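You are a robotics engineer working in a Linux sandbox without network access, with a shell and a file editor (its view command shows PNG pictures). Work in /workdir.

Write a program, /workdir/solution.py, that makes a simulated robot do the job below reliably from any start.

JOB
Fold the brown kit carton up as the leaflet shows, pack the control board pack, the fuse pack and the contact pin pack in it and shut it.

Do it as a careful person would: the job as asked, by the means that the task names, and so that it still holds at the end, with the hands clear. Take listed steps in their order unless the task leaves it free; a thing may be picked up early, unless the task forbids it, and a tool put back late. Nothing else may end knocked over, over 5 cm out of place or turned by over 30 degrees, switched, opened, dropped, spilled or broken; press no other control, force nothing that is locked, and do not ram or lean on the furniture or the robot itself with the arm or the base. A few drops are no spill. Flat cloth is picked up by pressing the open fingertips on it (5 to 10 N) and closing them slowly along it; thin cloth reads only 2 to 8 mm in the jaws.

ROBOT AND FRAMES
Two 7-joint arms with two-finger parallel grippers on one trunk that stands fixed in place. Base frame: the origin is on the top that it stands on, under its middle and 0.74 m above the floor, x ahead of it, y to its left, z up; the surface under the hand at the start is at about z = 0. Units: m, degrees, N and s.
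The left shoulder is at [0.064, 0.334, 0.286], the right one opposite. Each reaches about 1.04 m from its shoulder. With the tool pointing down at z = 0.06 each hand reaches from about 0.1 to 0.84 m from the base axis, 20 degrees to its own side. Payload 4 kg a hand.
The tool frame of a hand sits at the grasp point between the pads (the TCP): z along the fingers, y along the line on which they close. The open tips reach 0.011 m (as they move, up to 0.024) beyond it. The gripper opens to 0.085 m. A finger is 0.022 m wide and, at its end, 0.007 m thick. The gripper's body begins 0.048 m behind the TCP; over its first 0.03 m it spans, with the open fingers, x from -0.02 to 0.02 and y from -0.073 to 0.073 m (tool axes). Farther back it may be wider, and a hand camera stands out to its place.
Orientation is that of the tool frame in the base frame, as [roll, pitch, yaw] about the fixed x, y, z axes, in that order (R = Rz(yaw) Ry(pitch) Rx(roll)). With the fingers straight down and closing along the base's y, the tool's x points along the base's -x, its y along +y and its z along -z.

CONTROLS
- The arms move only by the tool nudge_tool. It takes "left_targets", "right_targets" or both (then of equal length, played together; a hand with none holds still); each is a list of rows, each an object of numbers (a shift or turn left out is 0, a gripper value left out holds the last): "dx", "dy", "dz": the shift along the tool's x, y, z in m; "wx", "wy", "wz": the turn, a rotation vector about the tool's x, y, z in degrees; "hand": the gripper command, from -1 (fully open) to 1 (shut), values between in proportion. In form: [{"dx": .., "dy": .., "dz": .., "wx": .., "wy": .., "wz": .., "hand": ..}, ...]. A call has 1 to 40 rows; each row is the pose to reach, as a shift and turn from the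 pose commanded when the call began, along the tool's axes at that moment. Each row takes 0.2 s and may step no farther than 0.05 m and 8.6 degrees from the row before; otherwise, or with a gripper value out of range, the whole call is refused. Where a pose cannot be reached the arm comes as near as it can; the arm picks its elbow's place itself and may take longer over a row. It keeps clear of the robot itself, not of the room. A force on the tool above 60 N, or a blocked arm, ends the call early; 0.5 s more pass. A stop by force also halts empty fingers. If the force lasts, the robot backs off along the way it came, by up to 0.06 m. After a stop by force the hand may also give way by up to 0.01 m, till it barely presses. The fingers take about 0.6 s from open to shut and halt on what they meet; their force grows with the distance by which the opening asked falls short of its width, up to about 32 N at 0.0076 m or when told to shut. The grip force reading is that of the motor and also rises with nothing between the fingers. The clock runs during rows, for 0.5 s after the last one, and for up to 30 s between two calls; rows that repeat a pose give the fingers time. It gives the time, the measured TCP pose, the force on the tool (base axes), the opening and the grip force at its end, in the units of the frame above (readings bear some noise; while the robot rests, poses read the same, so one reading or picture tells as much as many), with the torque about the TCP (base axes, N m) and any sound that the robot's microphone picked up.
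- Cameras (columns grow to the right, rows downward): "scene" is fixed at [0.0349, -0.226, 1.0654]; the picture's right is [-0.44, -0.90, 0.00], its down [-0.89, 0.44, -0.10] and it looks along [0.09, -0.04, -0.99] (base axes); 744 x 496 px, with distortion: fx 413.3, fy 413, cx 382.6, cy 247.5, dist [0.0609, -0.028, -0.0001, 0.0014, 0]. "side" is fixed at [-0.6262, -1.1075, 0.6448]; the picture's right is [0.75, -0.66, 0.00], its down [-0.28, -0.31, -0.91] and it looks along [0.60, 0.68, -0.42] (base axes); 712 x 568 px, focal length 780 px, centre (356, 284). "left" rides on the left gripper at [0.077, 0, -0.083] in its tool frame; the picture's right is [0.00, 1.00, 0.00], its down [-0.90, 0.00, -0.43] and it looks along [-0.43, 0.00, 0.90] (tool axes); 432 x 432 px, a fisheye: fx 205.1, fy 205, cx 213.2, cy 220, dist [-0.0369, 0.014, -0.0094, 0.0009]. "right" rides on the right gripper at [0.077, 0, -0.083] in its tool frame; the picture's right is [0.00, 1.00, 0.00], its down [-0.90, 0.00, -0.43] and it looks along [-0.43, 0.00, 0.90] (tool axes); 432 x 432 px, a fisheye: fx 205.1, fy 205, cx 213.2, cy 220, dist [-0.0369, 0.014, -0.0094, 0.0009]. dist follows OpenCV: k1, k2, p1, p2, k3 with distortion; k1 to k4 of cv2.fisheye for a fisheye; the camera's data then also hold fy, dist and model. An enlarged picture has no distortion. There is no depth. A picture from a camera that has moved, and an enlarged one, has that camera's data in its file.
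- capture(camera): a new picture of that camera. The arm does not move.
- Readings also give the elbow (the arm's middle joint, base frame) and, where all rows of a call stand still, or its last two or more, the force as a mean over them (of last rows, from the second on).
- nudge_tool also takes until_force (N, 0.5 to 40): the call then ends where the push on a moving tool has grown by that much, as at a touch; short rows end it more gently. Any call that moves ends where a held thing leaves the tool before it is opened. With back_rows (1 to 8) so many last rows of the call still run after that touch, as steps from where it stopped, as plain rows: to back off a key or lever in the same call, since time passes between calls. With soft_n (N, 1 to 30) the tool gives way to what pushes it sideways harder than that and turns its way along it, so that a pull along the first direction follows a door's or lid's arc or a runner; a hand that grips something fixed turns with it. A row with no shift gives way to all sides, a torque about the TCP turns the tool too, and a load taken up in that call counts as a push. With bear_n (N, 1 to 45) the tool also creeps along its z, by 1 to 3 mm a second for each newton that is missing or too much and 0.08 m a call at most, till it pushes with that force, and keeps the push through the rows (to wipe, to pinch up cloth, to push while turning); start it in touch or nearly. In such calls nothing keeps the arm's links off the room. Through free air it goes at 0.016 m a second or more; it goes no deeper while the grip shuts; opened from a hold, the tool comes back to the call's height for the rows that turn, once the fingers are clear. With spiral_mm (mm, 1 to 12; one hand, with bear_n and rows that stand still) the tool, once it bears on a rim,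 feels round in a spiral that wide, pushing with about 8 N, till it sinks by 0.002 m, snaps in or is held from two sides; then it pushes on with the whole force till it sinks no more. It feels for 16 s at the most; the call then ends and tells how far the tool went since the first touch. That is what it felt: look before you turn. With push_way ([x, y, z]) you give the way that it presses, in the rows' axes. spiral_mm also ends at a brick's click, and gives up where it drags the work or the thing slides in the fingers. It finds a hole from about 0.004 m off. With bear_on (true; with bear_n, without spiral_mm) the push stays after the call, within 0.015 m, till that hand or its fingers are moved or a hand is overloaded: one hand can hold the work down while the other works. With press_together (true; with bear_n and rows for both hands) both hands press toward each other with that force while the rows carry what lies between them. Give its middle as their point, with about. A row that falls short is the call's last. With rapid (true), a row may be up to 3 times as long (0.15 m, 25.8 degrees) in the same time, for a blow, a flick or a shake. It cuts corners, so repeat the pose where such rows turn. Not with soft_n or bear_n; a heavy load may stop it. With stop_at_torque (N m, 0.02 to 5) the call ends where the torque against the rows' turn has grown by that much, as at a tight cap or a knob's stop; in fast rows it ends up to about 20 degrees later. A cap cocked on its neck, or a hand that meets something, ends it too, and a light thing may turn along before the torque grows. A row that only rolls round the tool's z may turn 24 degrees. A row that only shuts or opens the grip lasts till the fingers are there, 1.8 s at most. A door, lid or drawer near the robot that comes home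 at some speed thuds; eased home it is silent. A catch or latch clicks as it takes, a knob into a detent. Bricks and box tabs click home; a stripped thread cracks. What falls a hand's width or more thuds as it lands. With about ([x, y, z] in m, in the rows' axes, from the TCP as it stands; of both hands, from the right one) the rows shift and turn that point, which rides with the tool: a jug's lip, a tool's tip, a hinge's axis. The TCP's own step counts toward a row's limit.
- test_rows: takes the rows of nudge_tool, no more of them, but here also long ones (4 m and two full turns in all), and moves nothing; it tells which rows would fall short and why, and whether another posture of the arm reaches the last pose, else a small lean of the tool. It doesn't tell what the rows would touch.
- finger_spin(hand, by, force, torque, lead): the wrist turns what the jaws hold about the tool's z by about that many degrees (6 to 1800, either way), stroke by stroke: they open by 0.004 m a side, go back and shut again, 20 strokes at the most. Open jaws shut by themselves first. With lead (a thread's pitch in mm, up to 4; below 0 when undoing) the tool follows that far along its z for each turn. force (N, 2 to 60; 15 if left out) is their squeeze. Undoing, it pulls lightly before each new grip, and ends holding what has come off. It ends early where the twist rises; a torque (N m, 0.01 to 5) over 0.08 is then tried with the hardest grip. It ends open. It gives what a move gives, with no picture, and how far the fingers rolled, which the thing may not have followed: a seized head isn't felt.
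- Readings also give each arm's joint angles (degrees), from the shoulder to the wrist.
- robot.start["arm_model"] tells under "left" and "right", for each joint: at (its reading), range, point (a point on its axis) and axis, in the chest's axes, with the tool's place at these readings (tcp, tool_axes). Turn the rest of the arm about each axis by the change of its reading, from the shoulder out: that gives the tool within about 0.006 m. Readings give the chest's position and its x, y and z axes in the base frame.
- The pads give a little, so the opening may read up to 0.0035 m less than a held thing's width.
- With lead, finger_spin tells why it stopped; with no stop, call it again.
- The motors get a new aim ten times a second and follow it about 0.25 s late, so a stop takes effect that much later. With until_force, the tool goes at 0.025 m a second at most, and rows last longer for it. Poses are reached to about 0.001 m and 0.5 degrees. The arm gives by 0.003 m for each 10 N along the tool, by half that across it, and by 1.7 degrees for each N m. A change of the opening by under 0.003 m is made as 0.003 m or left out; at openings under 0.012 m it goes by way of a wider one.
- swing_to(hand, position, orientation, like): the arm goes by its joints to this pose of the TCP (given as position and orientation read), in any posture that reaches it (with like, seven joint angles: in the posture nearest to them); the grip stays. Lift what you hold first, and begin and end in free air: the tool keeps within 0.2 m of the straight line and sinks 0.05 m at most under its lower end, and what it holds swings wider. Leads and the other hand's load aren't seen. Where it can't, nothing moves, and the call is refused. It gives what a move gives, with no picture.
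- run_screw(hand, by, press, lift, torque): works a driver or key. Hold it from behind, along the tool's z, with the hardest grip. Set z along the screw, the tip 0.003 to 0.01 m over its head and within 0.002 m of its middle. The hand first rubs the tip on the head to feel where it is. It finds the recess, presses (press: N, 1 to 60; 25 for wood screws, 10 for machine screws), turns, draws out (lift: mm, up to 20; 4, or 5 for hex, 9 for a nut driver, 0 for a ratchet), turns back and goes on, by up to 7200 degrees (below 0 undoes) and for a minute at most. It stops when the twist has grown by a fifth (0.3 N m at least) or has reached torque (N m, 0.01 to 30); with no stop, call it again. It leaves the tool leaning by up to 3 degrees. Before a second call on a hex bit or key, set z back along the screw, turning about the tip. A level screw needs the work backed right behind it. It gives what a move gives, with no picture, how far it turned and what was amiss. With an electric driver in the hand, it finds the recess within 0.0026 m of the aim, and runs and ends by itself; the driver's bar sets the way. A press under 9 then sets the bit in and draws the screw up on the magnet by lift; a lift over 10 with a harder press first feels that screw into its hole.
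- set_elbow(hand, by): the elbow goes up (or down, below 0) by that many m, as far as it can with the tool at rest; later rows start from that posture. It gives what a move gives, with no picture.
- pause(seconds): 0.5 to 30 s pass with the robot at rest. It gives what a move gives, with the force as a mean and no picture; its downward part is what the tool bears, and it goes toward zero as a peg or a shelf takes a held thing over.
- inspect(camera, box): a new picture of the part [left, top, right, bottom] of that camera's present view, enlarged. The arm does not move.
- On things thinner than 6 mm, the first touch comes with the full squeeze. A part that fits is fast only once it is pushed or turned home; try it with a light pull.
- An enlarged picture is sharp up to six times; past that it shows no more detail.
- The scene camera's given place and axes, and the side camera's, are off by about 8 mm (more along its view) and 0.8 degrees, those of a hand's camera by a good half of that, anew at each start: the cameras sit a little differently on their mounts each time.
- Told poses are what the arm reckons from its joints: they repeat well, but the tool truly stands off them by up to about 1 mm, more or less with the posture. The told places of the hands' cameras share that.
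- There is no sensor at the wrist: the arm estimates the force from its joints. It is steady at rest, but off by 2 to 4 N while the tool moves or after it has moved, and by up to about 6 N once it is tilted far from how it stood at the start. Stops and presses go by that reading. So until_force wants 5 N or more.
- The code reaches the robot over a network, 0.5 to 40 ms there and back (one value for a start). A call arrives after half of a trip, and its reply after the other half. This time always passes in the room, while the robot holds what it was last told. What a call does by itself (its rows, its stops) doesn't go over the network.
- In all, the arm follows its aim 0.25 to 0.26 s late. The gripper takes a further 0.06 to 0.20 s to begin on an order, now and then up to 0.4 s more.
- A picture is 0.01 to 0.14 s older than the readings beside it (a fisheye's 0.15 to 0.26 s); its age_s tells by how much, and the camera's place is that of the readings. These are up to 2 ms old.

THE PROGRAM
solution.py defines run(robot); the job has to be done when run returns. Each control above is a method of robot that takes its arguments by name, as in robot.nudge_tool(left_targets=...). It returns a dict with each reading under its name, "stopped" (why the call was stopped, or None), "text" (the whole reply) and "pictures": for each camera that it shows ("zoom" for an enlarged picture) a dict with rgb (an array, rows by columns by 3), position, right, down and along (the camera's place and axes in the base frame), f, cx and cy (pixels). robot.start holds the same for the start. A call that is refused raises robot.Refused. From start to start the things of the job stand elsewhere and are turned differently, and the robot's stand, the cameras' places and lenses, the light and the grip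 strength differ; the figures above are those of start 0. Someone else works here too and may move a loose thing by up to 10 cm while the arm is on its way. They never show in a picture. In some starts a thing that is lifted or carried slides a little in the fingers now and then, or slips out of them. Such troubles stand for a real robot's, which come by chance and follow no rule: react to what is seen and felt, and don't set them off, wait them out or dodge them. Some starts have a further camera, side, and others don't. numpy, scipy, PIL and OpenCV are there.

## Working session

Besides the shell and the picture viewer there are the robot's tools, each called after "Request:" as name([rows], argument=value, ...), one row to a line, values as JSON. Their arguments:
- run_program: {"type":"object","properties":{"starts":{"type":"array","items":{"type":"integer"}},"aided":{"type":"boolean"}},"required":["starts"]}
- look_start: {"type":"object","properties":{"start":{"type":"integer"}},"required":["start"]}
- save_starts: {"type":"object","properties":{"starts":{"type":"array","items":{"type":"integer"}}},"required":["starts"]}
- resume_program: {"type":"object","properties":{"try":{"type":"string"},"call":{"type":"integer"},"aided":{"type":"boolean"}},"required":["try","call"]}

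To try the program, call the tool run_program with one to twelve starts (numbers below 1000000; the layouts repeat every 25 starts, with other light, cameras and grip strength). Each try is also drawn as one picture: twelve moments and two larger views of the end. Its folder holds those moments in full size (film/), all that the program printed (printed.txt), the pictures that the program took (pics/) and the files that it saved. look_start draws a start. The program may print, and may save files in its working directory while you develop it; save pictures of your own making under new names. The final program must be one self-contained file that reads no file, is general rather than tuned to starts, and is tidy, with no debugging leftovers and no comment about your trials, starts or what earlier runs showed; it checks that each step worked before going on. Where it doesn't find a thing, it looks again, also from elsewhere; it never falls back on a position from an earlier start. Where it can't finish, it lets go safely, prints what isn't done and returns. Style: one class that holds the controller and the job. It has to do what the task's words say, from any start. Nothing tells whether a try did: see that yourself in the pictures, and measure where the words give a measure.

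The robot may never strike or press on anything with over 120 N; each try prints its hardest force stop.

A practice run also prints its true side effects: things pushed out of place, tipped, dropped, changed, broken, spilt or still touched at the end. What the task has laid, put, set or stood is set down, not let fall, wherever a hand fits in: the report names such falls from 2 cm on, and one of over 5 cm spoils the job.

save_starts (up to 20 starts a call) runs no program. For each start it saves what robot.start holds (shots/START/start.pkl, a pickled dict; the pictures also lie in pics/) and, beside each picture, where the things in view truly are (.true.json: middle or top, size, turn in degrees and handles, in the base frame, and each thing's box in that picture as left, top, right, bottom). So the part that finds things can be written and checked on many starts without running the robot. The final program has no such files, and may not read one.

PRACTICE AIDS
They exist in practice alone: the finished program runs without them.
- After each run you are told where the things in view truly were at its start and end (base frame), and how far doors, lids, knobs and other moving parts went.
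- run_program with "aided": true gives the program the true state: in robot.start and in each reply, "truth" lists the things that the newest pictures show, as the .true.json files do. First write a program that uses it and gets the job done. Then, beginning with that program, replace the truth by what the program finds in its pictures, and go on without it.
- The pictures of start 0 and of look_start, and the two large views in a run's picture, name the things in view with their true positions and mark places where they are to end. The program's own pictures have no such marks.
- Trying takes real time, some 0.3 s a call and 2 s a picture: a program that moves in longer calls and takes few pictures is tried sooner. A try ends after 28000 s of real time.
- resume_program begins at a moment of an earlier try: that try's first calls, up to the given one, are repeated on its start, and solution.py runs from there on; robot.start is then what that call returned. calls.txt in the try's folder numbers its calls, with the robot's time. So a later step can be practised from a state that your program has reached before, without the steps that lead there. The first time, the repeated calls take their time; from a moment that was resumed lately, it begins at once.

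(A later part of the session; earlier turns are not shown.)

Request:
run_program(starts=[26,29,34,38,40,36,33,32], aided=true)

```text
start 26: the program ran to its end; ended at 967 s after 588 calls; force stops 1, the hardest at 64 N; side effects: none; picture: runs/065_start26/film.png
truly, at the start (base frame, m): brown kit carton middle [0.161, 0.152, 0.002], turned 4.0 degrees; control board pack middle [0.086, 0.583, 0.01], turned 41.0 degrees; brown kit carton inside top [0.16, 0.154, 0.003], turned 4.0 degrees; fuse pack middle [0.269, 0.558, 0.009], turned -89.0 degrees; contact pin pack middle [0.149, -0.259, 0.009], turned -54.0 degrees; brown kit carton right front ear middle [0.284, 0.059, 0.002], turned to -0.0 degrees (shut 90.0, open 0.0); brown kit carton right side middle [0.276, 0.161, 0.002], turned to 0.0 degrees (shut 90.0, open 0.0); brown kit carton inner wall middle [0.173, -0.003, 0.002], turned to 0.0 degrees (shut 90.0, open 0.0); brown kit carton wall top middle [0.171, 0.024, 0.002], turned to -0.0 degrees (shut 90.0, open 0.0); brown kit carton front wall middle [0.168, 0.051, 0.002], turned to -0.0 degrees (shut 90.0, open 0.0); brown kit carton right back ear middle [0.268, 0.261, 0.002], turned to 0.0 degrees (shut 90.0, open 0.0); brown kit carton right lid wing middle [0.25, 0.359, 0.002], turned to 0.0 degrees (shut 90.0, open 0.0); brown kit carton back wall middle [0.153, 0.252, 0.002], turned to -0.0 degrees (shut 90.0, open 0.0); brown kit carton left front ear middle [0.053, 0.041, 0.002], turned to -0.0 degrees (shut 90.0, open 0.0)
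truly, at the end (base frame, m): brown kit carton middle [0.243, -0.072, 0.002], turned 4.0 degrees; control board pack middle [0.211, -0.091, 0.013], turned -86.0 degrees; brown kit carton inside top [0.243, -0.071, 0.003], turned 4.0 degrees; fuse pack middle [0.275, -0.027, 0.012], turned -176.0 degrees; contact pin pack middle [0.283, -0.09, 0.012], turned -86.0 degrees; brown kit carton lid flap middle [0.229, 0.156, 0.136], turned to 55.5 degrees (shut 90.0, open 0.0); brown kit carton right lid wing middle [0.321, 0.097, 0.09], turned to 86.3 degrees (shut 90.0, open 0.0); brown kit carton right front ear middle [0.311, -0.142, 0.026], turned to 89.6 degrees (shut 90.0, open 0.0); brown kit carton wall top middle [0.248, -0.146, 0.05], turned to 80.9 degrees (shut 90.0, open 0.0)
truly, parts that move: brown kit carton right front ear turns from 90 (shut) to 0 (open) degrees: -0 at the start, -51.8 to 144.3 on the way, 89.6 at the end; brown kit carton right side turns from 90 (shut) to 0 (open) degrees: 0 at the start, 0 to 152.7 on the way, 88.8 at the end; brown kit carton inner wall turns from 90 (shut) to 0 (open) degrees: 0 at the start, 0 to 116.7 on the way, 98.2 at the end; brown kit carton wall top turns from 90 (shut) to 0 (open) degrees: -0 at the start, -0 to 81.8 on the way, 80.9 at the end; brown kit carton front wall turns from 90 (shut) to 0 (open) degrees: -0 at the start, -0 to 90.6 on the way, 89.5 at the end; brown kit carton right back ear turns from 90 (shut) to 0 (open) degrees: 0 at the start, -51.8 to 148.8 on the way, 86.1 at the end; brown kit carton right lid wing turns from 90 (shut) to 0 (open) degrees: 0 at the start, 0 to 147.3 on the way, 86.3 at the end; brown kit carton back wall turns from 90 (shut) to 0 (open) degrees: -0 at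 the start, -4.9 to 37.2 on the way, 37.2 at the end

start 29: the program ran to its end; ended at 830 s after 496 calls; force stops 1, the hardest at 62 N; side effects: none; picture: runs/065_start29/film.png
truly, at the start (base frame, m): brown kit carton middle [0.196, 0.115, 0.002], turned -168.0 degrees; control board pack middle [0.173, -0.288, 0.01], turned 99.0 degrees; brown kit carton inside top [0.196, 0.114, 0.003], turned -168.0 degrees; fuse pack middle [0.02, -0.162, 0.009], turned -122.0 degrees; contact pin pack middle [0.188, 0.455, 0.009], turned 101.0 degrees; leaflet middle [0.468, 0.193, 0.133], turned -94.0 degrees; brown kit carton left lid wing middle [0.341, -0.057, 0.002], turned to 0.0 degrees (shut 90.0, open 0.0); brown kit carton left front ear middle [0.287, 0.24, 0.002], turned to -0.0 degrees (shut 90.0, open 0.0); brown kit carton left back ear middle [0.33, 0.042, 0.002], turned to 0.0 degrees (shut 90.0, open 0.0); brown kit carton left side middle [0.309, 0.14, 0.002], turned to 0.0 degrees (shut 90.0, open 0.0); brown kit carton lid middle [0.238, -0.076, 0.002], turned to 0.0 degrees (shut 90.0, open 0.0); brown kit carton lid flap middle [0.257, -0.165, 0.002], turned to 0.0 degrees (shut 90.0, open 0.0); brown kit carton back wall middle [0.218, 0.017, 0.002], turned to -0.0 degrees (shut 90.0, open 0.0); tape dispenser middle [0.53, -0.33, 0.036], turned -80.0 degrees; brown kit carton wall top middle [0.169, 0.241, 0.002], turned to -0.0 degrees (shut 90.0, open 0.0); brown kit carton inner wall middle [0.163, 0.267, 0.002], turned to 0.0 degrees (shut 90.0, open 0.0)
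truly, at the end (base frame, m): brown kit carton middle [0.238, 0.047, 0.002], turned -180.0 degrees; control board pack middle [0.32, -0.42, 0.01], turned 90.0 degrees; brown kit carton inside top [0.238, 0.045, 0.003], turned -180.0 degrees; fuse pack middle [0.17, 0.629, 0.009], turned 90.0 degrees; contact pin pack middle [0.188, 0.455, 0.009], turned 101.0 degrees; brown kit carton wall top middle [0.238, 0.121, 0.05], turned to 79.6 degrees (shut 90.0, open 0.0); brown kit carton inner wall middle [0.238, 0.117, 0.027], turned to 99.4 degrees (shut 90.0, open 0.0); brown kit carton front wall middle [0.238, 0.124, 0.026], turned to 89.5 degrees (shut 90.0, open 0.0); brown kit carton left lid wing middle [0.327, -0.152, 0.02], turned to 86.8 degrees (shut 90.0, open 0.0); brown kit carton left front ear middle [0.301, 0.121, 0.026], turned to 89.6 degrees (shut 90.0, open 0.0); brown kit carton left back ear middle [0.304, -0.029, 0.026], turned to 83.7 degrees (shut 90.0, open 0.0); brown kit carton lid middle [0.239, -0.149, 0.002], turned to 0.0 degrees (shut 90.0, open 0.0); brown kit carton left side middle [0.33, 0.047, 0.026], turned to 88.8 degrees (shut 90.0, open 0.0); brown kit carton right side middle [0.146, 0.047, 0.026], turned to 88.8 degrees (shut 90.0, open 0.0); brown kit carton lid flap middle [0.24, -0.232, 0.017], turned to 53.5 degrees (shut 90.0, open 0.0); brown kit carton back wall middle [0.239, -0.054, 0.002], turned to -0.0 degrees (shut 90.0, open 0.0)
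truly, parts that move: brown kit carton left lid wing turns from 90 (shut) to 0 (open) degrees: 0 at the start, 0 to 147.7 on the way, 86.8 at the end; brown kit carton left front ear turns from 90 (shut) to 0 (open) degrees: -0 at the start, -56.8 to 144.9 on the way, 89.6 at the end; brown kit carton left back ear turns from 90 (shut) to 0 (open) degrees: 0 at the start, -56.7 to 149.2 on the way, 83.7 at the end; brown kit carton left side turns from 90 (shut) to 0 (open) degrees: 0 at the start, 0 to 154.2 on the way, 88.8 at the end; brown kit carton lid turns from 90 (shut) to 0 (open) degrees: 0 at the start, -0.1 to 3.8 on the way, 0 at the end; brown kit carton lid flap turns from 90 (shut) to 0 (open) degrees: 0 at the start, 0 to 93.9 on the way, 53.5 at the end; brown kit carton back wall turns from 90 (shut) to 0 (open) degrees: -0 at the start, -4.9 to 0.7 on the way, -0 at the end; brown kit carton wall top turns from 90 (shut) to 0 (open) degrees: -0 at the start, -0 to 81.2 on the way, 79.6 at the end

start 34: the program ran to its end; ended at 782 s after 468 calls; force stops 2, the hardest at 63 N; side effects: none; picture: runs/065_start34/film.png
truly, at the start (base frame, m): brown kit carton middle [0.247, -0.14, 0.002], turned 1.0 degrees; control board pack middle [0.272, 0.276, 0.01], turned 76.0 degrees; brown kit carton inside top [0.247, -0.138, 0.003], turned 1.0 degrees; fuse pack middle [0.078, 0.138, 0.009], turned -92.0 degrees; contact pin pack middle [0.254, -0.38, 0.009], turned -10.0 degrees; brown kit carton right front ear middle [0.365, -0.24, 0.002], turned to -0.0 degrees (shut 90.0, open 0.0); brown kit carton inner wall middle [0.251, -0.295, 0.002], turned to 0.0 degrees (shut 90.0, open 0.0); brown kit carton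 wall top middle [0.25, -0.268, 0.002], turned to -0.0 degrees (shut 90.0, open 0.0); brown kit carton front wall middle [0.25, -0.241, 0.002], turned to -0.0 degrees (shut 90.0, open 0.0); brown kit carton right side middle [0.363, -0.137, 0.002], turned to 0.0 degrees (shut 90.0, open 0.0); brown kit carton right lid wing middle [0.348, 0.062, 0.002], turned to 0.0 degrees (shut 90.0, open 0.0); brown kit carton right back ear middle [0.36, -0.037, 0.002], turned to 0.0 degrees (shut 90.0, open 0.0); brown kit carton left front ear middle [0.134, -0.245, 0.002], turned to -0.0 degrees (shut 90.0, open 0.0); brown kit carton lid middle [0.242, 0.056, 0.002], turned to 0.0 degrees (shut 90.0, open 0.0); brown kit carton back wall middle [0.245, -0.039, 0.002], turned to -0.0 degrees (shut 90.0, open 0.0); brown kit carton lid flap middle [0.24, 0.147, 0.002], turned to 0.0 degrees (shut 90.0, open 0.0)
truly, at the end (base frame, m): brown kit carton middle [0.244, -0.121, 0.002], turned 0.0 degrees; control board pack middle [0.319, 0.42, 0.01], turned 90.0 degrees; brown kit carton inside top [0.244, -0.119, 0.003], turned 0.0 degrees; fuse pack middle [0.32, -0.508, 0.009], turned 180.0 degrees; contact pin pack middle [0.2, -0.57, 0.009], turned -90.0 degrees; brown kit carton inner wall middle [0.243, -0.221, 0.046], turned to 58.3 degrees (shut 90.0, open 0.0); brown kit carton wall top middle [0.243, -0.24, 0.029], turned to 55.6 degrees (shut 90.0, open 0.0); brown kit carton right front ear middle [0.307, -0.197, 0.027], turned to 86.0 degrees (shut 90.0, open 0.0); brown kit carton left front ear middle [0.18, -0.197, 0.027], turned to 83.3 degrees (shut 90.0, open 0.0); brown kit carton front wall middle [0.243, -0.219, 0.013], turned to 29.3 degrees (shut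 90.0, open 0.0); brown kit carton lid middle [0.244, 0.075, 0.002], turned to 0.1 degrees (shut 90.0, open 0.0); brown kit carton back wall middle [0.244, -0.02, 0.002], turned to -0.2 degrees (shut 90.0, open 0.0); brown kit carton left back ear middle [0.178, -0.044, 0.027], turned to 82.9 degrees (shut 90.0, open 0.0); brown kit carton right back ear middle [0.31, -0.045, 0.027], turned to 84.0 degrees (shut 90.0, open 0.0); brown kit carton right side middle [0.336, -0.122, 0.026], turned to 87.5 degrees (shut 90.0, open 0.0); brown kit carton left side middle [0.151, -0.121, 0.026], turned to 87.4 degrees (shut 90.0, open 0.0)
truly, parts that move: brown kit carton right front ear turns from 90 (shut) to 0 (open) degrees: -0 at the start, -40.6 to 148 on the way, 86 at the end; brown kit carton inner wall turns from 90 (shut) to 0 (open) degrees: 0 at the start, 0 to 101 on the way, 58.3 at the end; brown kit carton wall top turns from 90 (shut) to 0 (open) degrees: -0 at the start, -0 to 98.3 on the way, 55.6 at the end; brown kit carton front wall turns from 90 (shut) to 0 (open) degrees: -0 at the start, -0.1 to 90.7 on the way, 29.3 at the end; brown kit carton right side turns from 90 (shut) to 0 (open) degrees: 0 at the start, 0 to 149.8 on the way, 87.5 at the end; brown kit carton right lid wing turns from 90 (shut) to 0 (open) degrees: 0 at the start, 0 to 1.1 on the way, 1 at the end; brown kit carton right back ear turns from 90 (shut) to 0 (open) degrees: 0 at the start, -40.5 to 146.9 on the way, 84 at the end; brown kit carton left front ear turns from 90 (shut) to 0 (open) degrees: -0 at the start, -43.4 to 144 on the way, 83.3 at the end

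start 38: the program ran to its end; ended at 899 s after 573 calls; force stops 0; side effects: none; picture: runs/065_start38/film.png
truly, at the start (base frame, m): brown kit carton middle [0.077, -0.156, 0.002], turned 170.0 degrees; control board pack middle [0.238, -0.563, 0.01], turned -148.0 degrees; brown kit carton inside top [0.077, -0.158, 0.003], turned 170.0 degrees; fuse pack middle [0.132, -0.721, 0.009], turned -96.0 degrees; contact pin pack middle [0.173, 0.132, 0.009], turned 113.0 degrees; tape dispenser middle [0.53, -0.73, 0.036], turned -80.0 degrees; leaflet middle [0.48, -0.316, 0.133], turned -87.0 degrees; brown kit carton left front ear middle [0.208, -0.074, 0.002], turned to -0.0 degrees (shut 90.0, open 0.0); brown kit carton left side middle [0.191, -0.175, 0.002], turned to 0.0 degrees (shut 90.0, open 0.0)
truly, at the end (base frame, m): brown kit carton middle [0.192, 0.067, 0.002], turned -178.0 degrees; control board pack middle [0.238, -0.563, 0.01], turned -148.0 degrees; brown kit carton inside top [0.192, 0.066, 0.003], turned -178.0 degrees; fuse pack middle [0.132, -0.721, 0.009], turned -96.0 degrees; contact pin pack middle [0.259, -0.78, 0.009], turned 0.0 degrees; brown kit carton wall top middle [0.19, 0.141, 0.05], turned to 79.7 degrees (shut 90.0, open 0.0); brown kit carton left front ear middle [0.252, 0.143, 0.026], turned to 89.6 degrees (shut 90.0, open 0.0); brown kit carton front wall middle [0.19, 0.144, 0.026], turned to 89.5 degrees (shut 90.0, open 0.0); brown kit carton inner wall middle [0.19, 0.137, 0.027], turned to 99.3 degrees (shut 90.0, open 0.0); brown kit carton right front ear middle [0.127, 0.139, 0.026], turned to 89.6 degrees (shut 90.0, open 0.0); brown kit carton left side middle [0.284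, 0.07, 0.026], turned to 88.8 degrees (shut 90.0, open 0.0); brown kit carton left back ear middle [0.259, -0.006, 0.026], turned to 85.0 degrees (shut 90.0, open 0.0); brown kit carton left lid wing middle [0.285, -0.111, 0.069], turned to 86.4 degrees (shut 90.0, open 0.0); brown kit carton back wall middle [0.194, -0.029, 0.016], turned to 36.8 degrees (shut 90.0, open 0.0); brown kit carton right side middle [0.1, 0.065, 0.026], turned to 88.8 degrees (shut 90.0, open 0.0); brown kit carton lid middle [0.197, -0.116, 0.051], turned to -20.1 degrees (shut 90.0, open 0.0)
truly, parts that move: brown kit carton left front ear turns from 90 (shut) to 0 (open) degrees: -0 at the start, -57.9 to 145.4 on the way, 89.6 at the end; brown kit carton left side turns from 90 (shut) to 0 (open) degrees: 0 at the start, 0 to 154.5 on the way, 88.8 at the end; brown kit carton left back ear turns from 90 (shut) to 0 (open) degrees: 0 at the start, -57.9 to 147.1 on the way, 85 at the end; brown kit carton back wall turns from 90 (shut) to 0 (open) degrees: -0 at the start, -3.8 to 91 on the way, 36.8 at the end; brown kit carton front wall turns from 90 (shut) to 0 (open) degrees: -0 at the start, -0.5 to 90.6 on the way, 89.5 at the end; brown kit carton wall top turns from 90 (shut) to 0 (open) degrees: -0 at the start, -0 to 81.1 on the way, 79.7 at the end; brown kit carton right side turns from 90 (shut) to 0 (open) degrees: 0 at the start, 0 to 153.8 on the way, 88.8 at the end; brown kit carton left lid wing turns from 90 (shut) to 0 (open) degrees: 0 at the start, 0 to 147.1 on the way, 86.4 at the end

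start 40: the program ran to its end; ended at 289 s after 130 calls; force stops 0; side effects: none; picture: runs/065_start40/film.png
truly, at the start (base frame, m): brown kit carton middle [0.126, 0.147, 0.002], turned -4.0 degrees; control board pack middle [-0.014, 0.607, 0.01], turned -58.0 degrees; brown kit carton inside top [0.127, 0.148, 0.003], turned -4.0 degrees; fuse pack middle [0.195, 0.646, 0.009], turned 156.0 degrees; contact pin pack middle [0.024, -0.116, 0.009], turned -30.0 degrees; brown kit carton right front ear middle [0.234, 0.036, 0.002], turned to -0.0 degrees (shut 90.0, open 0.0); brown kit carton right side middle [0.242, 0.138, 0.002], turned to 0.0 degrees (shut 90.0, open 0.0); brown kit carton wall top middle [0.117, 0.019, 0.002], turned to -0.0 degrees (shut 90.0, open 0.0); brown kit carton front wall middle [0.119, 0.046, 0.002], turned to -0.0 degrees (shut 90.0, open 0.0); brown kit carton right back ear middle [0.249, 0.238, 0.002], turned to 0.0 degrees (shut 90.0, open 0.0); brown kit carton inner wall middle [0.115, -0.008, 0.002], turned to 0.0 degrees (shut 90.0, open 0.0); brown kit carton right lid wing middle [0.246, 0.338, 0.002], turned to 0.0 degrees (shut 90.0, open 0.0)
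truly, at the end (base frame, m): brown kit carton middle [0.193, -0.113, 0.002], turned 10.0 degrees; control board pack middle [-0.014, 0.607, 0.01], turned -58.0 degrees; brown kit carton inside top [0.192, -0.112, 0.003], turned 10.0 degrees; fuse pack middle [0.195, 0.646, 0.009], turned 156.0 degrees; contact pin pack middle [0.23, 0.54, 0.009], turned 90.0 degrees; brown kit carton back wall middle [0.176, -0.014, 0.002], turned to 0.0 degrees (shut 90.0, open 0.0); brown kit carton right back ear middle [0.276, 0.001, 0.025], turned to -18.8 degrees (shut 90.0, open 0.0); brown kit carton lid middle [0.159, 0.08, 0.002], turned to -0.0 degrees (shut 90.0, open 0.0); brown kit carton right side middle [0.284, -0.098, 0.026], turned to 87.0 degrees (shut 90.0, open 0.0); brown kit carton left back ear middle [0.062, -0.034, 0.002], turned to 0.2 degrees (shut 90.0, open 0.0); brown kit carton left lid wing middle [0.055, 0.065, 0.002], turned to 0.2 degrees (shut 90.0, open 0.0); brown kit carton right lid wing middle [0.263, 0.101, 0.002], turned to 0.4 degrees (shut 90.0, open 0.0); brown kit carton left side middle [0.079, -0.133, 0.002], turned to 0.2 degrees (shut 90.0, open 0.0); brown kit carton lid flap middle [0.144, 0.17, 0.002], turned to 0.1 degrees (shut 90.0, open 0.0); brown kit carton front wall middle [0.21, -0.213, 0.002], turned to -0.0 degrees (shut 90.0, open 0.0); brown kit carton right front ear middle [0.31, -0.196, 0.025], turned to -18.8 degrees (shut 90.0, open 0.0)
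truly, parts that move: brown kit carton right front ear turns from 90 (shut) to 0 (open) degrees: -0 at the start, -42.9 to -0 on the way, -18.8 at the end; brown kit carton right side turns from 90 (shut) to 0 (open) degrees: 0 at the start, 0 to 150.4 on the way, 87 at the end; brown kit carton wall top turns from 90 (shut) to 0 (open) degrees: -0 at the start, -0 to 0.1 on the way, 0 at the end; brown kit carton front wall turns from 90 (shut) to 0 (open) degrees: -0 at the start, -0 to 0.1 on the way, -0 at the end; brown kit carton right back ear turns from 90 (shut) to 0 (open) degrees: 0 at the start, -42.8 to 0.1 on the way, -18.8 at the end; brown kit carton inner wall turns from 90 (shut) to 0 (open) degrees: 0 at the start, 0 to 0 on the way, 0 at the end; brown kit carton right lid wing turns from 90 (shut) to 0 (open) degrees: 0 at the start, 0 to 0.4 on the way, 0.4 at the end; brown kit carton back wall turns from 90 (shut) to 0 (open) degrees: -0 at the start, -0 to -0 on the way, 0 at the end

start 36: the program ran to its end; ended at 370 s after 195 calls; force stops 0; side effects: none; picture: runs/065_start36/film.png
truly, at the start (base frame, m): brown kit carton middle [0.151, -0.158, 0.002], turned 177.0 degrees; control board pack middle [0.262, -0.596, 0.01], turned 170.0 degrees; brown kit carton inside top [0.151, -0.159, 0.003], turned 177.0 degrees; fuse pack middle [0.098, -0.561, 0.009], turned -22.0 degrees; contact pin pack middle [0.071, 0.087, 0.009], turned -2.0 degrees; leaflet middle [0.382, -0.256, 0.133], turned -92.0 degrees; brown kit carton left front ear middle [0.273, -0.062, 0.002], turned to -0.0 degrees (shut 90.0, open 0.0); brown kit carton left lid wing middle [0.245, -0.363, 0.002], turned to 0.0 degrees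 (shut 90.0, open 0.0); brown kit carton left side middle [0.267, -0.164, 0.002], turned to 0.0 degrees (shut 90.0, open 0.0); brown kit carton wall top middle [0.159, -0.03, 0.002], turned to -0.0 degrees (shut 90.0, open 0.0); brown kit carton inner wall middle [0.16, -0.003, 0.002], turned to 0.0 degrees (shut 90.0, open 0.0); brown kit carton front wall middle [0.157, -0.057, 0.002], turned to -0.0 degrees (shut 90.0, open 0.0); brown kit carton left back ear middle [0.261, -0.264, 0.002], turned to 0.0 degrees (shut 90.0, open 0.0); brown kit carton lid flap middle [0.135, -0.445, 0.002], turned to 0.0 degrees (shut 90.0, open 0.0); brown kit carton lid middle [0.14, -0.354, 0.002], turned to 0.0 degrees (shut 90.0, open 0.0); clipboard middle [0.46, 0.23, 0.009], turned -87.0 degrees
truly, at the end (base frame, m): brown kit carton middle [0.165, 0.075, 0.002], turned 180.0 degrees; control board pack middle [0.262, -0.596, 0.01], turned 170.0 degrees; brown kit carton inside top [0.165, 0.073, 0.003], turned 180.0 degrees; fuse pack middle [0.098, -0.561, 0.009], turned -22.0 degrees; contact pin pack middle [0.11, -0.689, 0.009], turned -179.0 degrees; brown kit carton left side middle [0.257, 0.074, 0.026], turned to 90.2 degrees (shut 90.0, open 0.0); brown kit carton left front ear middle [0.272, 0.172, 0.026], turned to -31.6 degrees (shut 90.0, open 0.0); brown kit carton right side middle [0.051, 0.075, 0.009], turned to 16.9 degrees (shut 90.0, open 0.0); brown kit carton right front ear middle [0.051, 0.177, 0.008], turned to -0.0 degrees (shut 90.0, open 0.0); brown kit carton front wall middle [0.166, 0.175, 0.002], turned to 0.1 degrees (shut 90.0, open 0.0); brown kit carton wall top middle [0.166, 0.203, 0.002], turned to 0.1 degrees (shut 90.0, open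 0.0); brown kit carton inner wall middle [0.166, 0.23, 0.002], turned to 0.0 degrees (shut 90.0, open 0.0); brown kit carton left back ear middle [0.271, -0.022, 0.026], turned to -31.6 degrees (shut 90.0, open 0.0); brown kit carton right back ear middle [0.05, -0.025, 0.008], turned to -1.2 degrees (shut 90.0, open 0.0); brown kit carton back wall middle [0.165, -0.026, 0.002], turned to 0.0 degrees (shut 90.0, open 0.0); brown kit carton lid middle [0.165, -0.122, 0.002], turned to -0.1 degrees (shut 90.0, open 0.0)
truly, parts that move: brown kit carton left front ear turns from 90 (shut) to 0 (open) degrees: -0 at the start, -61.8 to -0 on the way, -31.6 at the end; brown kit carton left lid wing turns from 90 (shut) to 0 (open) degrees: 0 at the start, 0 to 0.2 on the way, 0.2 at the end; brown kit carton left side turns from 90 (shut) to 0 (open) degrees: 0 at the start, 0 to 155.7 on the way, 90.2 at the end; brown kit carton wall top turns from 90 (shut) to 0 (open) degrees: -0 at the start, -0 to 0.1 on the way, 0.1 at the end; brown kit carton inner wall turns from 90 (shut) to 0 (open) degrees: 0 at the start, 0 to 0 on the way, 0 at the end; brown kit carton front wall turns from 90 (shut) to 0 (open) degrees: -0 at the start, -0 to 0.2 on the way, 0.1 at the end; brown kit carton left back ear turns from 90 (shut) to 0 (open) degrees: 0 at the start, -61.8 to 0.1 on the way, -31.6 at the end; brown kit carton lid flap turns from 90 (shut) to 0 (open) degrees: 0 at the start, 0 to 0.2 on the way, 0.2 at the end

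start 33: the program ran to its end; ended at 390 s after 205 calls; force stops 0; side effects: none; picture: runs/065_start33/film.png
truly, at the start (base frame, m): brown kit carton middle [0.102, -0.155, 0.002], turned -174.0 degrees; control board pack middle [0.27, -0.575, 0.01], turned 112.0 degrees; brown kit carton inside top [0.102, -0.157, 0.003], turned -174.0 degrees; fuse pack middle [0.045, -0.641, 0.009], turned -130.0 degrees; contact pin pack middle [0.229, 0.116, 0.009], turned 93.0 degrees; leaflet middle [0.386, -0.165, 0.133], turned -77.0 degrees; tape dispenser middle [0.53, -0.73, 0.036], turned -80.0 degrees; brown kit carton left front ear middle [0.206, -0.041, 0.002], turned to -0.0 degrees (shut 90.0, open 0.0); brown kit carton left side middle [0.217, -0.143, 0.002], turned to 0.0 degrees (shut 90.0, open 0.0); brown kit carton left back ear middle [0.227, -0.243, 0.002], turned to 0.0 degrees (shut 90.0, open 0.0); brown kit carton front wall middle [0.091, -0.055, 0.002], turned to -0.0 degrees (shut 90.0, open 0.0); brown kit carton wall top middle [0.089, -0.028, 0.002], turned to -0.0 degrees (shut 90.0, open 0.0); brown kit carton inner wall middle [0.086, -0.001, 0.002], turned to 0.0 degrees (shut 90.0, open 0.0); clipboard middle [0.46, 0.23, 0.009], turned -87.0 degrees; brown kit carton left lid wing middle [0.228, -0.343, 0.002], turned to 0.0 degrees (shut 90.0, open 0.0); brown kit carton back wall middle [0.113, -0.256, 0.002], turned to -0.0 degrees (shut 90.0, open 0.0)
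truly, at the end (base frame, m): brown kit carton middle [0.085, 0.072, 0.002], turned -179.0 degrees; control board pack middle [0.27, -0.575, 0.01], turned 112.0 degrees; brown kit carton inside top [0.085, 0.07, 0.003], turned -179.0 degrees; fuse pack middle [0.045, -0.641, 0.009], turned -130.0 degrees; contact pin pack middle [0.349, -0.48, 0.009], turned 0.0 degrees; brown kit carton left side middle [0.177, 0.074, 0.026], turned to 88.8 degrees (shut 90.0, open 0.0); brown kit carton left front ear middle [0.188, 0.173, 0.025], turned to -25.6 degrees (shut 90.0, open 0.0); brown kit carton right side middle [-0.029, 0.07, 0.009], turned to 17.9 degrees (shut 90.0, open 0.0); brown kit carton right front ear middle [-0.031, 0.173, 0.009], turned to 0.0 degrees (shut 90.0, open 0.0); brown kit carton front wall middle [0.084, 0.173, 0.002], turned to 0.1 degrees (shut 90.0, open 0.0); brown kit carton wall top middle [0.083, 0.2, 0.002], turned to 0.0 degrees (shut 90.0, open 0.0); brown kit carton inner wall middle [0.083, 0.227, 0.002], turned to 0.0 degrees (shut 90.0, open 0.0); brown kit carton left back ear middle [0.191, -0.024, 0.025], turned to -25.6 degrees (shut 90.0, open 0.0); brown kit carton right back ear middle [-0.028, -0.03, 0.008], turned to -1.2 degrees (shut 90.0, open 0.0); brown kit carton back wall middle [0.087, -0.029, 0.002], turned to 0.0 degrees (shut 90.0, open 0.0); brown kit carton right lid wing middle [-0.017, -0.129, 0.002], turned to 0.2 degrees (shut 90.0, open 0.0)
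truly, parts that move: brown kit carton left front ear turns from 90 (shut) to 0 (open) degrees: -0 at the start, -52.8 to -0 on the way, -25.6 at the end; brown kit carton left side turns from 90 (shut) to 0 (open) degrees: 0 at the start, 0 to 153 on the way, 88.8 at the end; brown kit carton left back ear turns from 90 (shut) to 0 (open) degrees: 0 at the start, -52.8 to 0.1 on the way, -25.6 at the end; brown kit carton front wall turns from 90 (shut) to 0 (open) degrees: -0 at the start, -0 to 0.1 on the way, 0.1 at the end; brown kit carton wall top turns from 90 (shut) to 0 (open) degrees: -0 at the start, -0 to 0.1 on the way, 0 at the end; brown kit carton inner wall turns from 90 (shut) to 0 (open) degrees: 0 at the start, 0 to 0 on the way, 0 at the end; brown kit carton left lid wing turns from 90 (shut) to 0 (open) degrees: 0 at the start, 0 to 0.3 on the way, 0.3 at the end; brown kit carton back wall turns from 90 (shut) to 0 (open) degrees: -0 at the start, -0 to 0.2 on the way, 0 at the end

start 32: the program ran to its end; ended at 451 s after 348 calls; force stops 1, the hardest at 71 N; side effects: none; picture: runs/065_start32/film.png
truly, at the start (base frame, m): brown kit carton middle [0.193, -0.024, 0.002], turned -37.0 degrees; control board pack middle [0.249, 0.299, 0.01], turned -21.0 degrees; brown kit carton inside top [0.194, -0.022, 0.003], turned -37.0 degrees; fuse pack middle [0.076, 0.202, 0.009], turned -173.0 degrees; contact pin pack middle [0.249, -0.275, 0.009], turned -34.0 degrees; brown kit carton lid flap middle [0.367, 0.204, 0.002], turned to 0.0 degrees (shut 90.0, open 0.0); brown kit carton lid middle [0.312, 0.132, 0.002], turned to -0.0 degrees (shut 90.0, open 0.0); brown kit carton right lid wing middle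 [0.398, 0.071, 0.002], turned to 0.0 degrees (shut 90.0, open 0.0); brown kit carton right back ear middle [0.346, -0.014, 0.002], turned to 0.0 degrees (shut 90.0, open 0.0); brown kit carton right side middle [0.285, -0.094, 0.002], turned to 0.0 degrees (shut 90.0, open 0.0); brown kit carton left lid wing middle [0.23, 0.199, 0.002], turned to 0.0 degrees (shut 90.0, open 0.0); brown kit carton back wall middle [0.254, 0.056, 0.002], turned to -0.0 degrees (shut 90.0, open 0.0); brown kit carton right front ear middle [0.223, -0.175, 0.002], turned to -0.0 degrees (shut 90.0, open 0.0); brown kit carton left back ear middle [0.162, 0.126, 0.002], turned to 0.0 degrees (shut 90.0, open 0.0); brown kit carton front wall middle [0.132, -0.104, 0.002], turned to -0.0 degrees (shut 90.0, open 0.0); brown kit carton wall top middle [0.115, -0.126, 0.002], turned to -0.0 degrees (shut 90.0, open 0.0)
truly, at the end (base frame, m): brown kit carton middle [0.214, -0.07, 0.002], turned -15.0 degrees; control board pack middle [0.261, 0.51, 0.01], turned 0.0 degrees; brown kit carton inside top [0.214, -0.069, 0.003], turned -15.0 degrees; fuse pack middle [0.259, -0.509, 0.009], turned -180.0 degrees; contact pin pack middle [0.14, -0.572, 0.009], turned -180.0 degrees; brown kit carton back wall middle [0.239, 0.027, 0.002], turned to -0.0 degrees (shut 90.0, open 0.0); brown kit carton right front ear middle [0.288, -0.195, 0.023], turned to -11.8 degrees (shut 90.0, open 0.0); brown kit carton right side middle [0.308, -0.095, 0.025], turned to 75.7 degrees (shut 90.0, open 0.0); brown kit carton right back ear middle [0.34, -0.001, 0.023], turned to -15.0 degrees (shut 90.0, open 0.0); brown kit carton lid middle [0.263, 0.119, 0.002], turned to 0.0 degrees (shut 90.0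, open 0.0); brown kit carton front wall middle [0.188, -0.168, 0.002], turned to 0.4 degrees (shut 90.0, open 0.0); brown kit carton left back ear middle [0.127, 0.056, 0.002], turned to 0.2 degrees (shut 90.0, open 0.0); brown kit carton wall top middle [0.181, -0.194, 0.002], turned to 0.0 degrees (shut 90.0, open 0.0); brown kit carton inner wall middle [0.174, -0.22, 0.002], turned to 0.0 degrees (shut 90.0, open 0.0); brown kit carton right lid wing middle [0.366, 0.096, 0.002], turned to 0.0 degrees (shut 90.0, open 0.0); brown kit carton left lid wing middle [0.162, 0.149, 0.002], turned to 0.1 degrees (shut 90.0, open 0.0)
truly, parts that move: brown kit carton lid flap turns from 90 (shut) to 0 (open) degrees: 0 at the start, 0 to 0 on the way, -0 at the end; brown kit carton lid turns from 90 (shut) to 0 (open) degrees: -0 at the start, -0.1 to 0.1 on the way, 0 at the end; brown kit carton right lid wing turns from 90 (shut) to 0 (open) degrees: 0 at the start, 0 to 0 on the way, 0 at the end; brown kit carton right back ear turns from 90 (shut) to 0 (open) degrees: 0 at the start, -34.2 to 0.1 on the way, -15 at the end; brown kit carton right side turns from 90 (shut) to 0 (open) degrees: 0 at the start, 0 to 148.3 on the way, 75.7 at the end; brown kit carton left lid wing turns from 90 (shut) to 0 (open) degrees: 0 at the start, 0 to 0.1 on the way, 0.1 at the end; brown kit carton back wall turns from 90 (shut) to 0 (open) degrees: -0 at the start, -0 to 0.2 on the way, -0 at the end; brown kit carton right front ear turns from 90 (shut) to 0 (open) degrees: -0 at the start, -34.3 to -0 on the way, -11.8 at the end
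```

```bash
cd /workdir; ls; ls dev; ls runs 2>/dev/null | tail -20; cat dev/logs.sh; wc -l dev/p*.py dev/foot_dev.py
```

```text
__pycache__
dev
pics
runs
shots
solution.py
start0
blank.png
col.py
common.py
e1.py
ed.py
fake.py
foot_dev.py
kin.py
lib0.py
log.sh
logs.sh
maps.py
mk.sh
p0_head.py
p1_motion.py
p2_vision.py
p3_job.py
rec.py
s1.png
s2.png
sheet.py
t.py
t2.py
v1.py
v2.py
v3.py
w1.py
w2.py
why.py
zs.py
062_start30
062_start5
062_start55
063_start30
064_start12
064_start13
064_start15
064_start21
064_start24
064_start3
064_start6
064_start9
065_start26
065_start29
065_start32
065_start33
065_start34
065_start36
065_start38
065_start40
#!/bin/bash
# logs.sh RUN [grep-v pattern]
cd /workdir; for D in runs/$1*; do echo "--- $D"; cat $D/log.txt | grep -v -E "${2:-^$}" | uniq | sed "s/'//g; s/front ear/fe/g; s/back ear/be/g; s/far /f/g; s/near /n/g; s/: / /g; s/  */ /g" | cut -c1-${W:-220}; done
   257 dev/p0_head.py
   396 dev/p1_motion.py
   355 dev/p2_vision.py
   703 dev/p3_job.py
   123 dev/foot_dev.py
  1834 total
```

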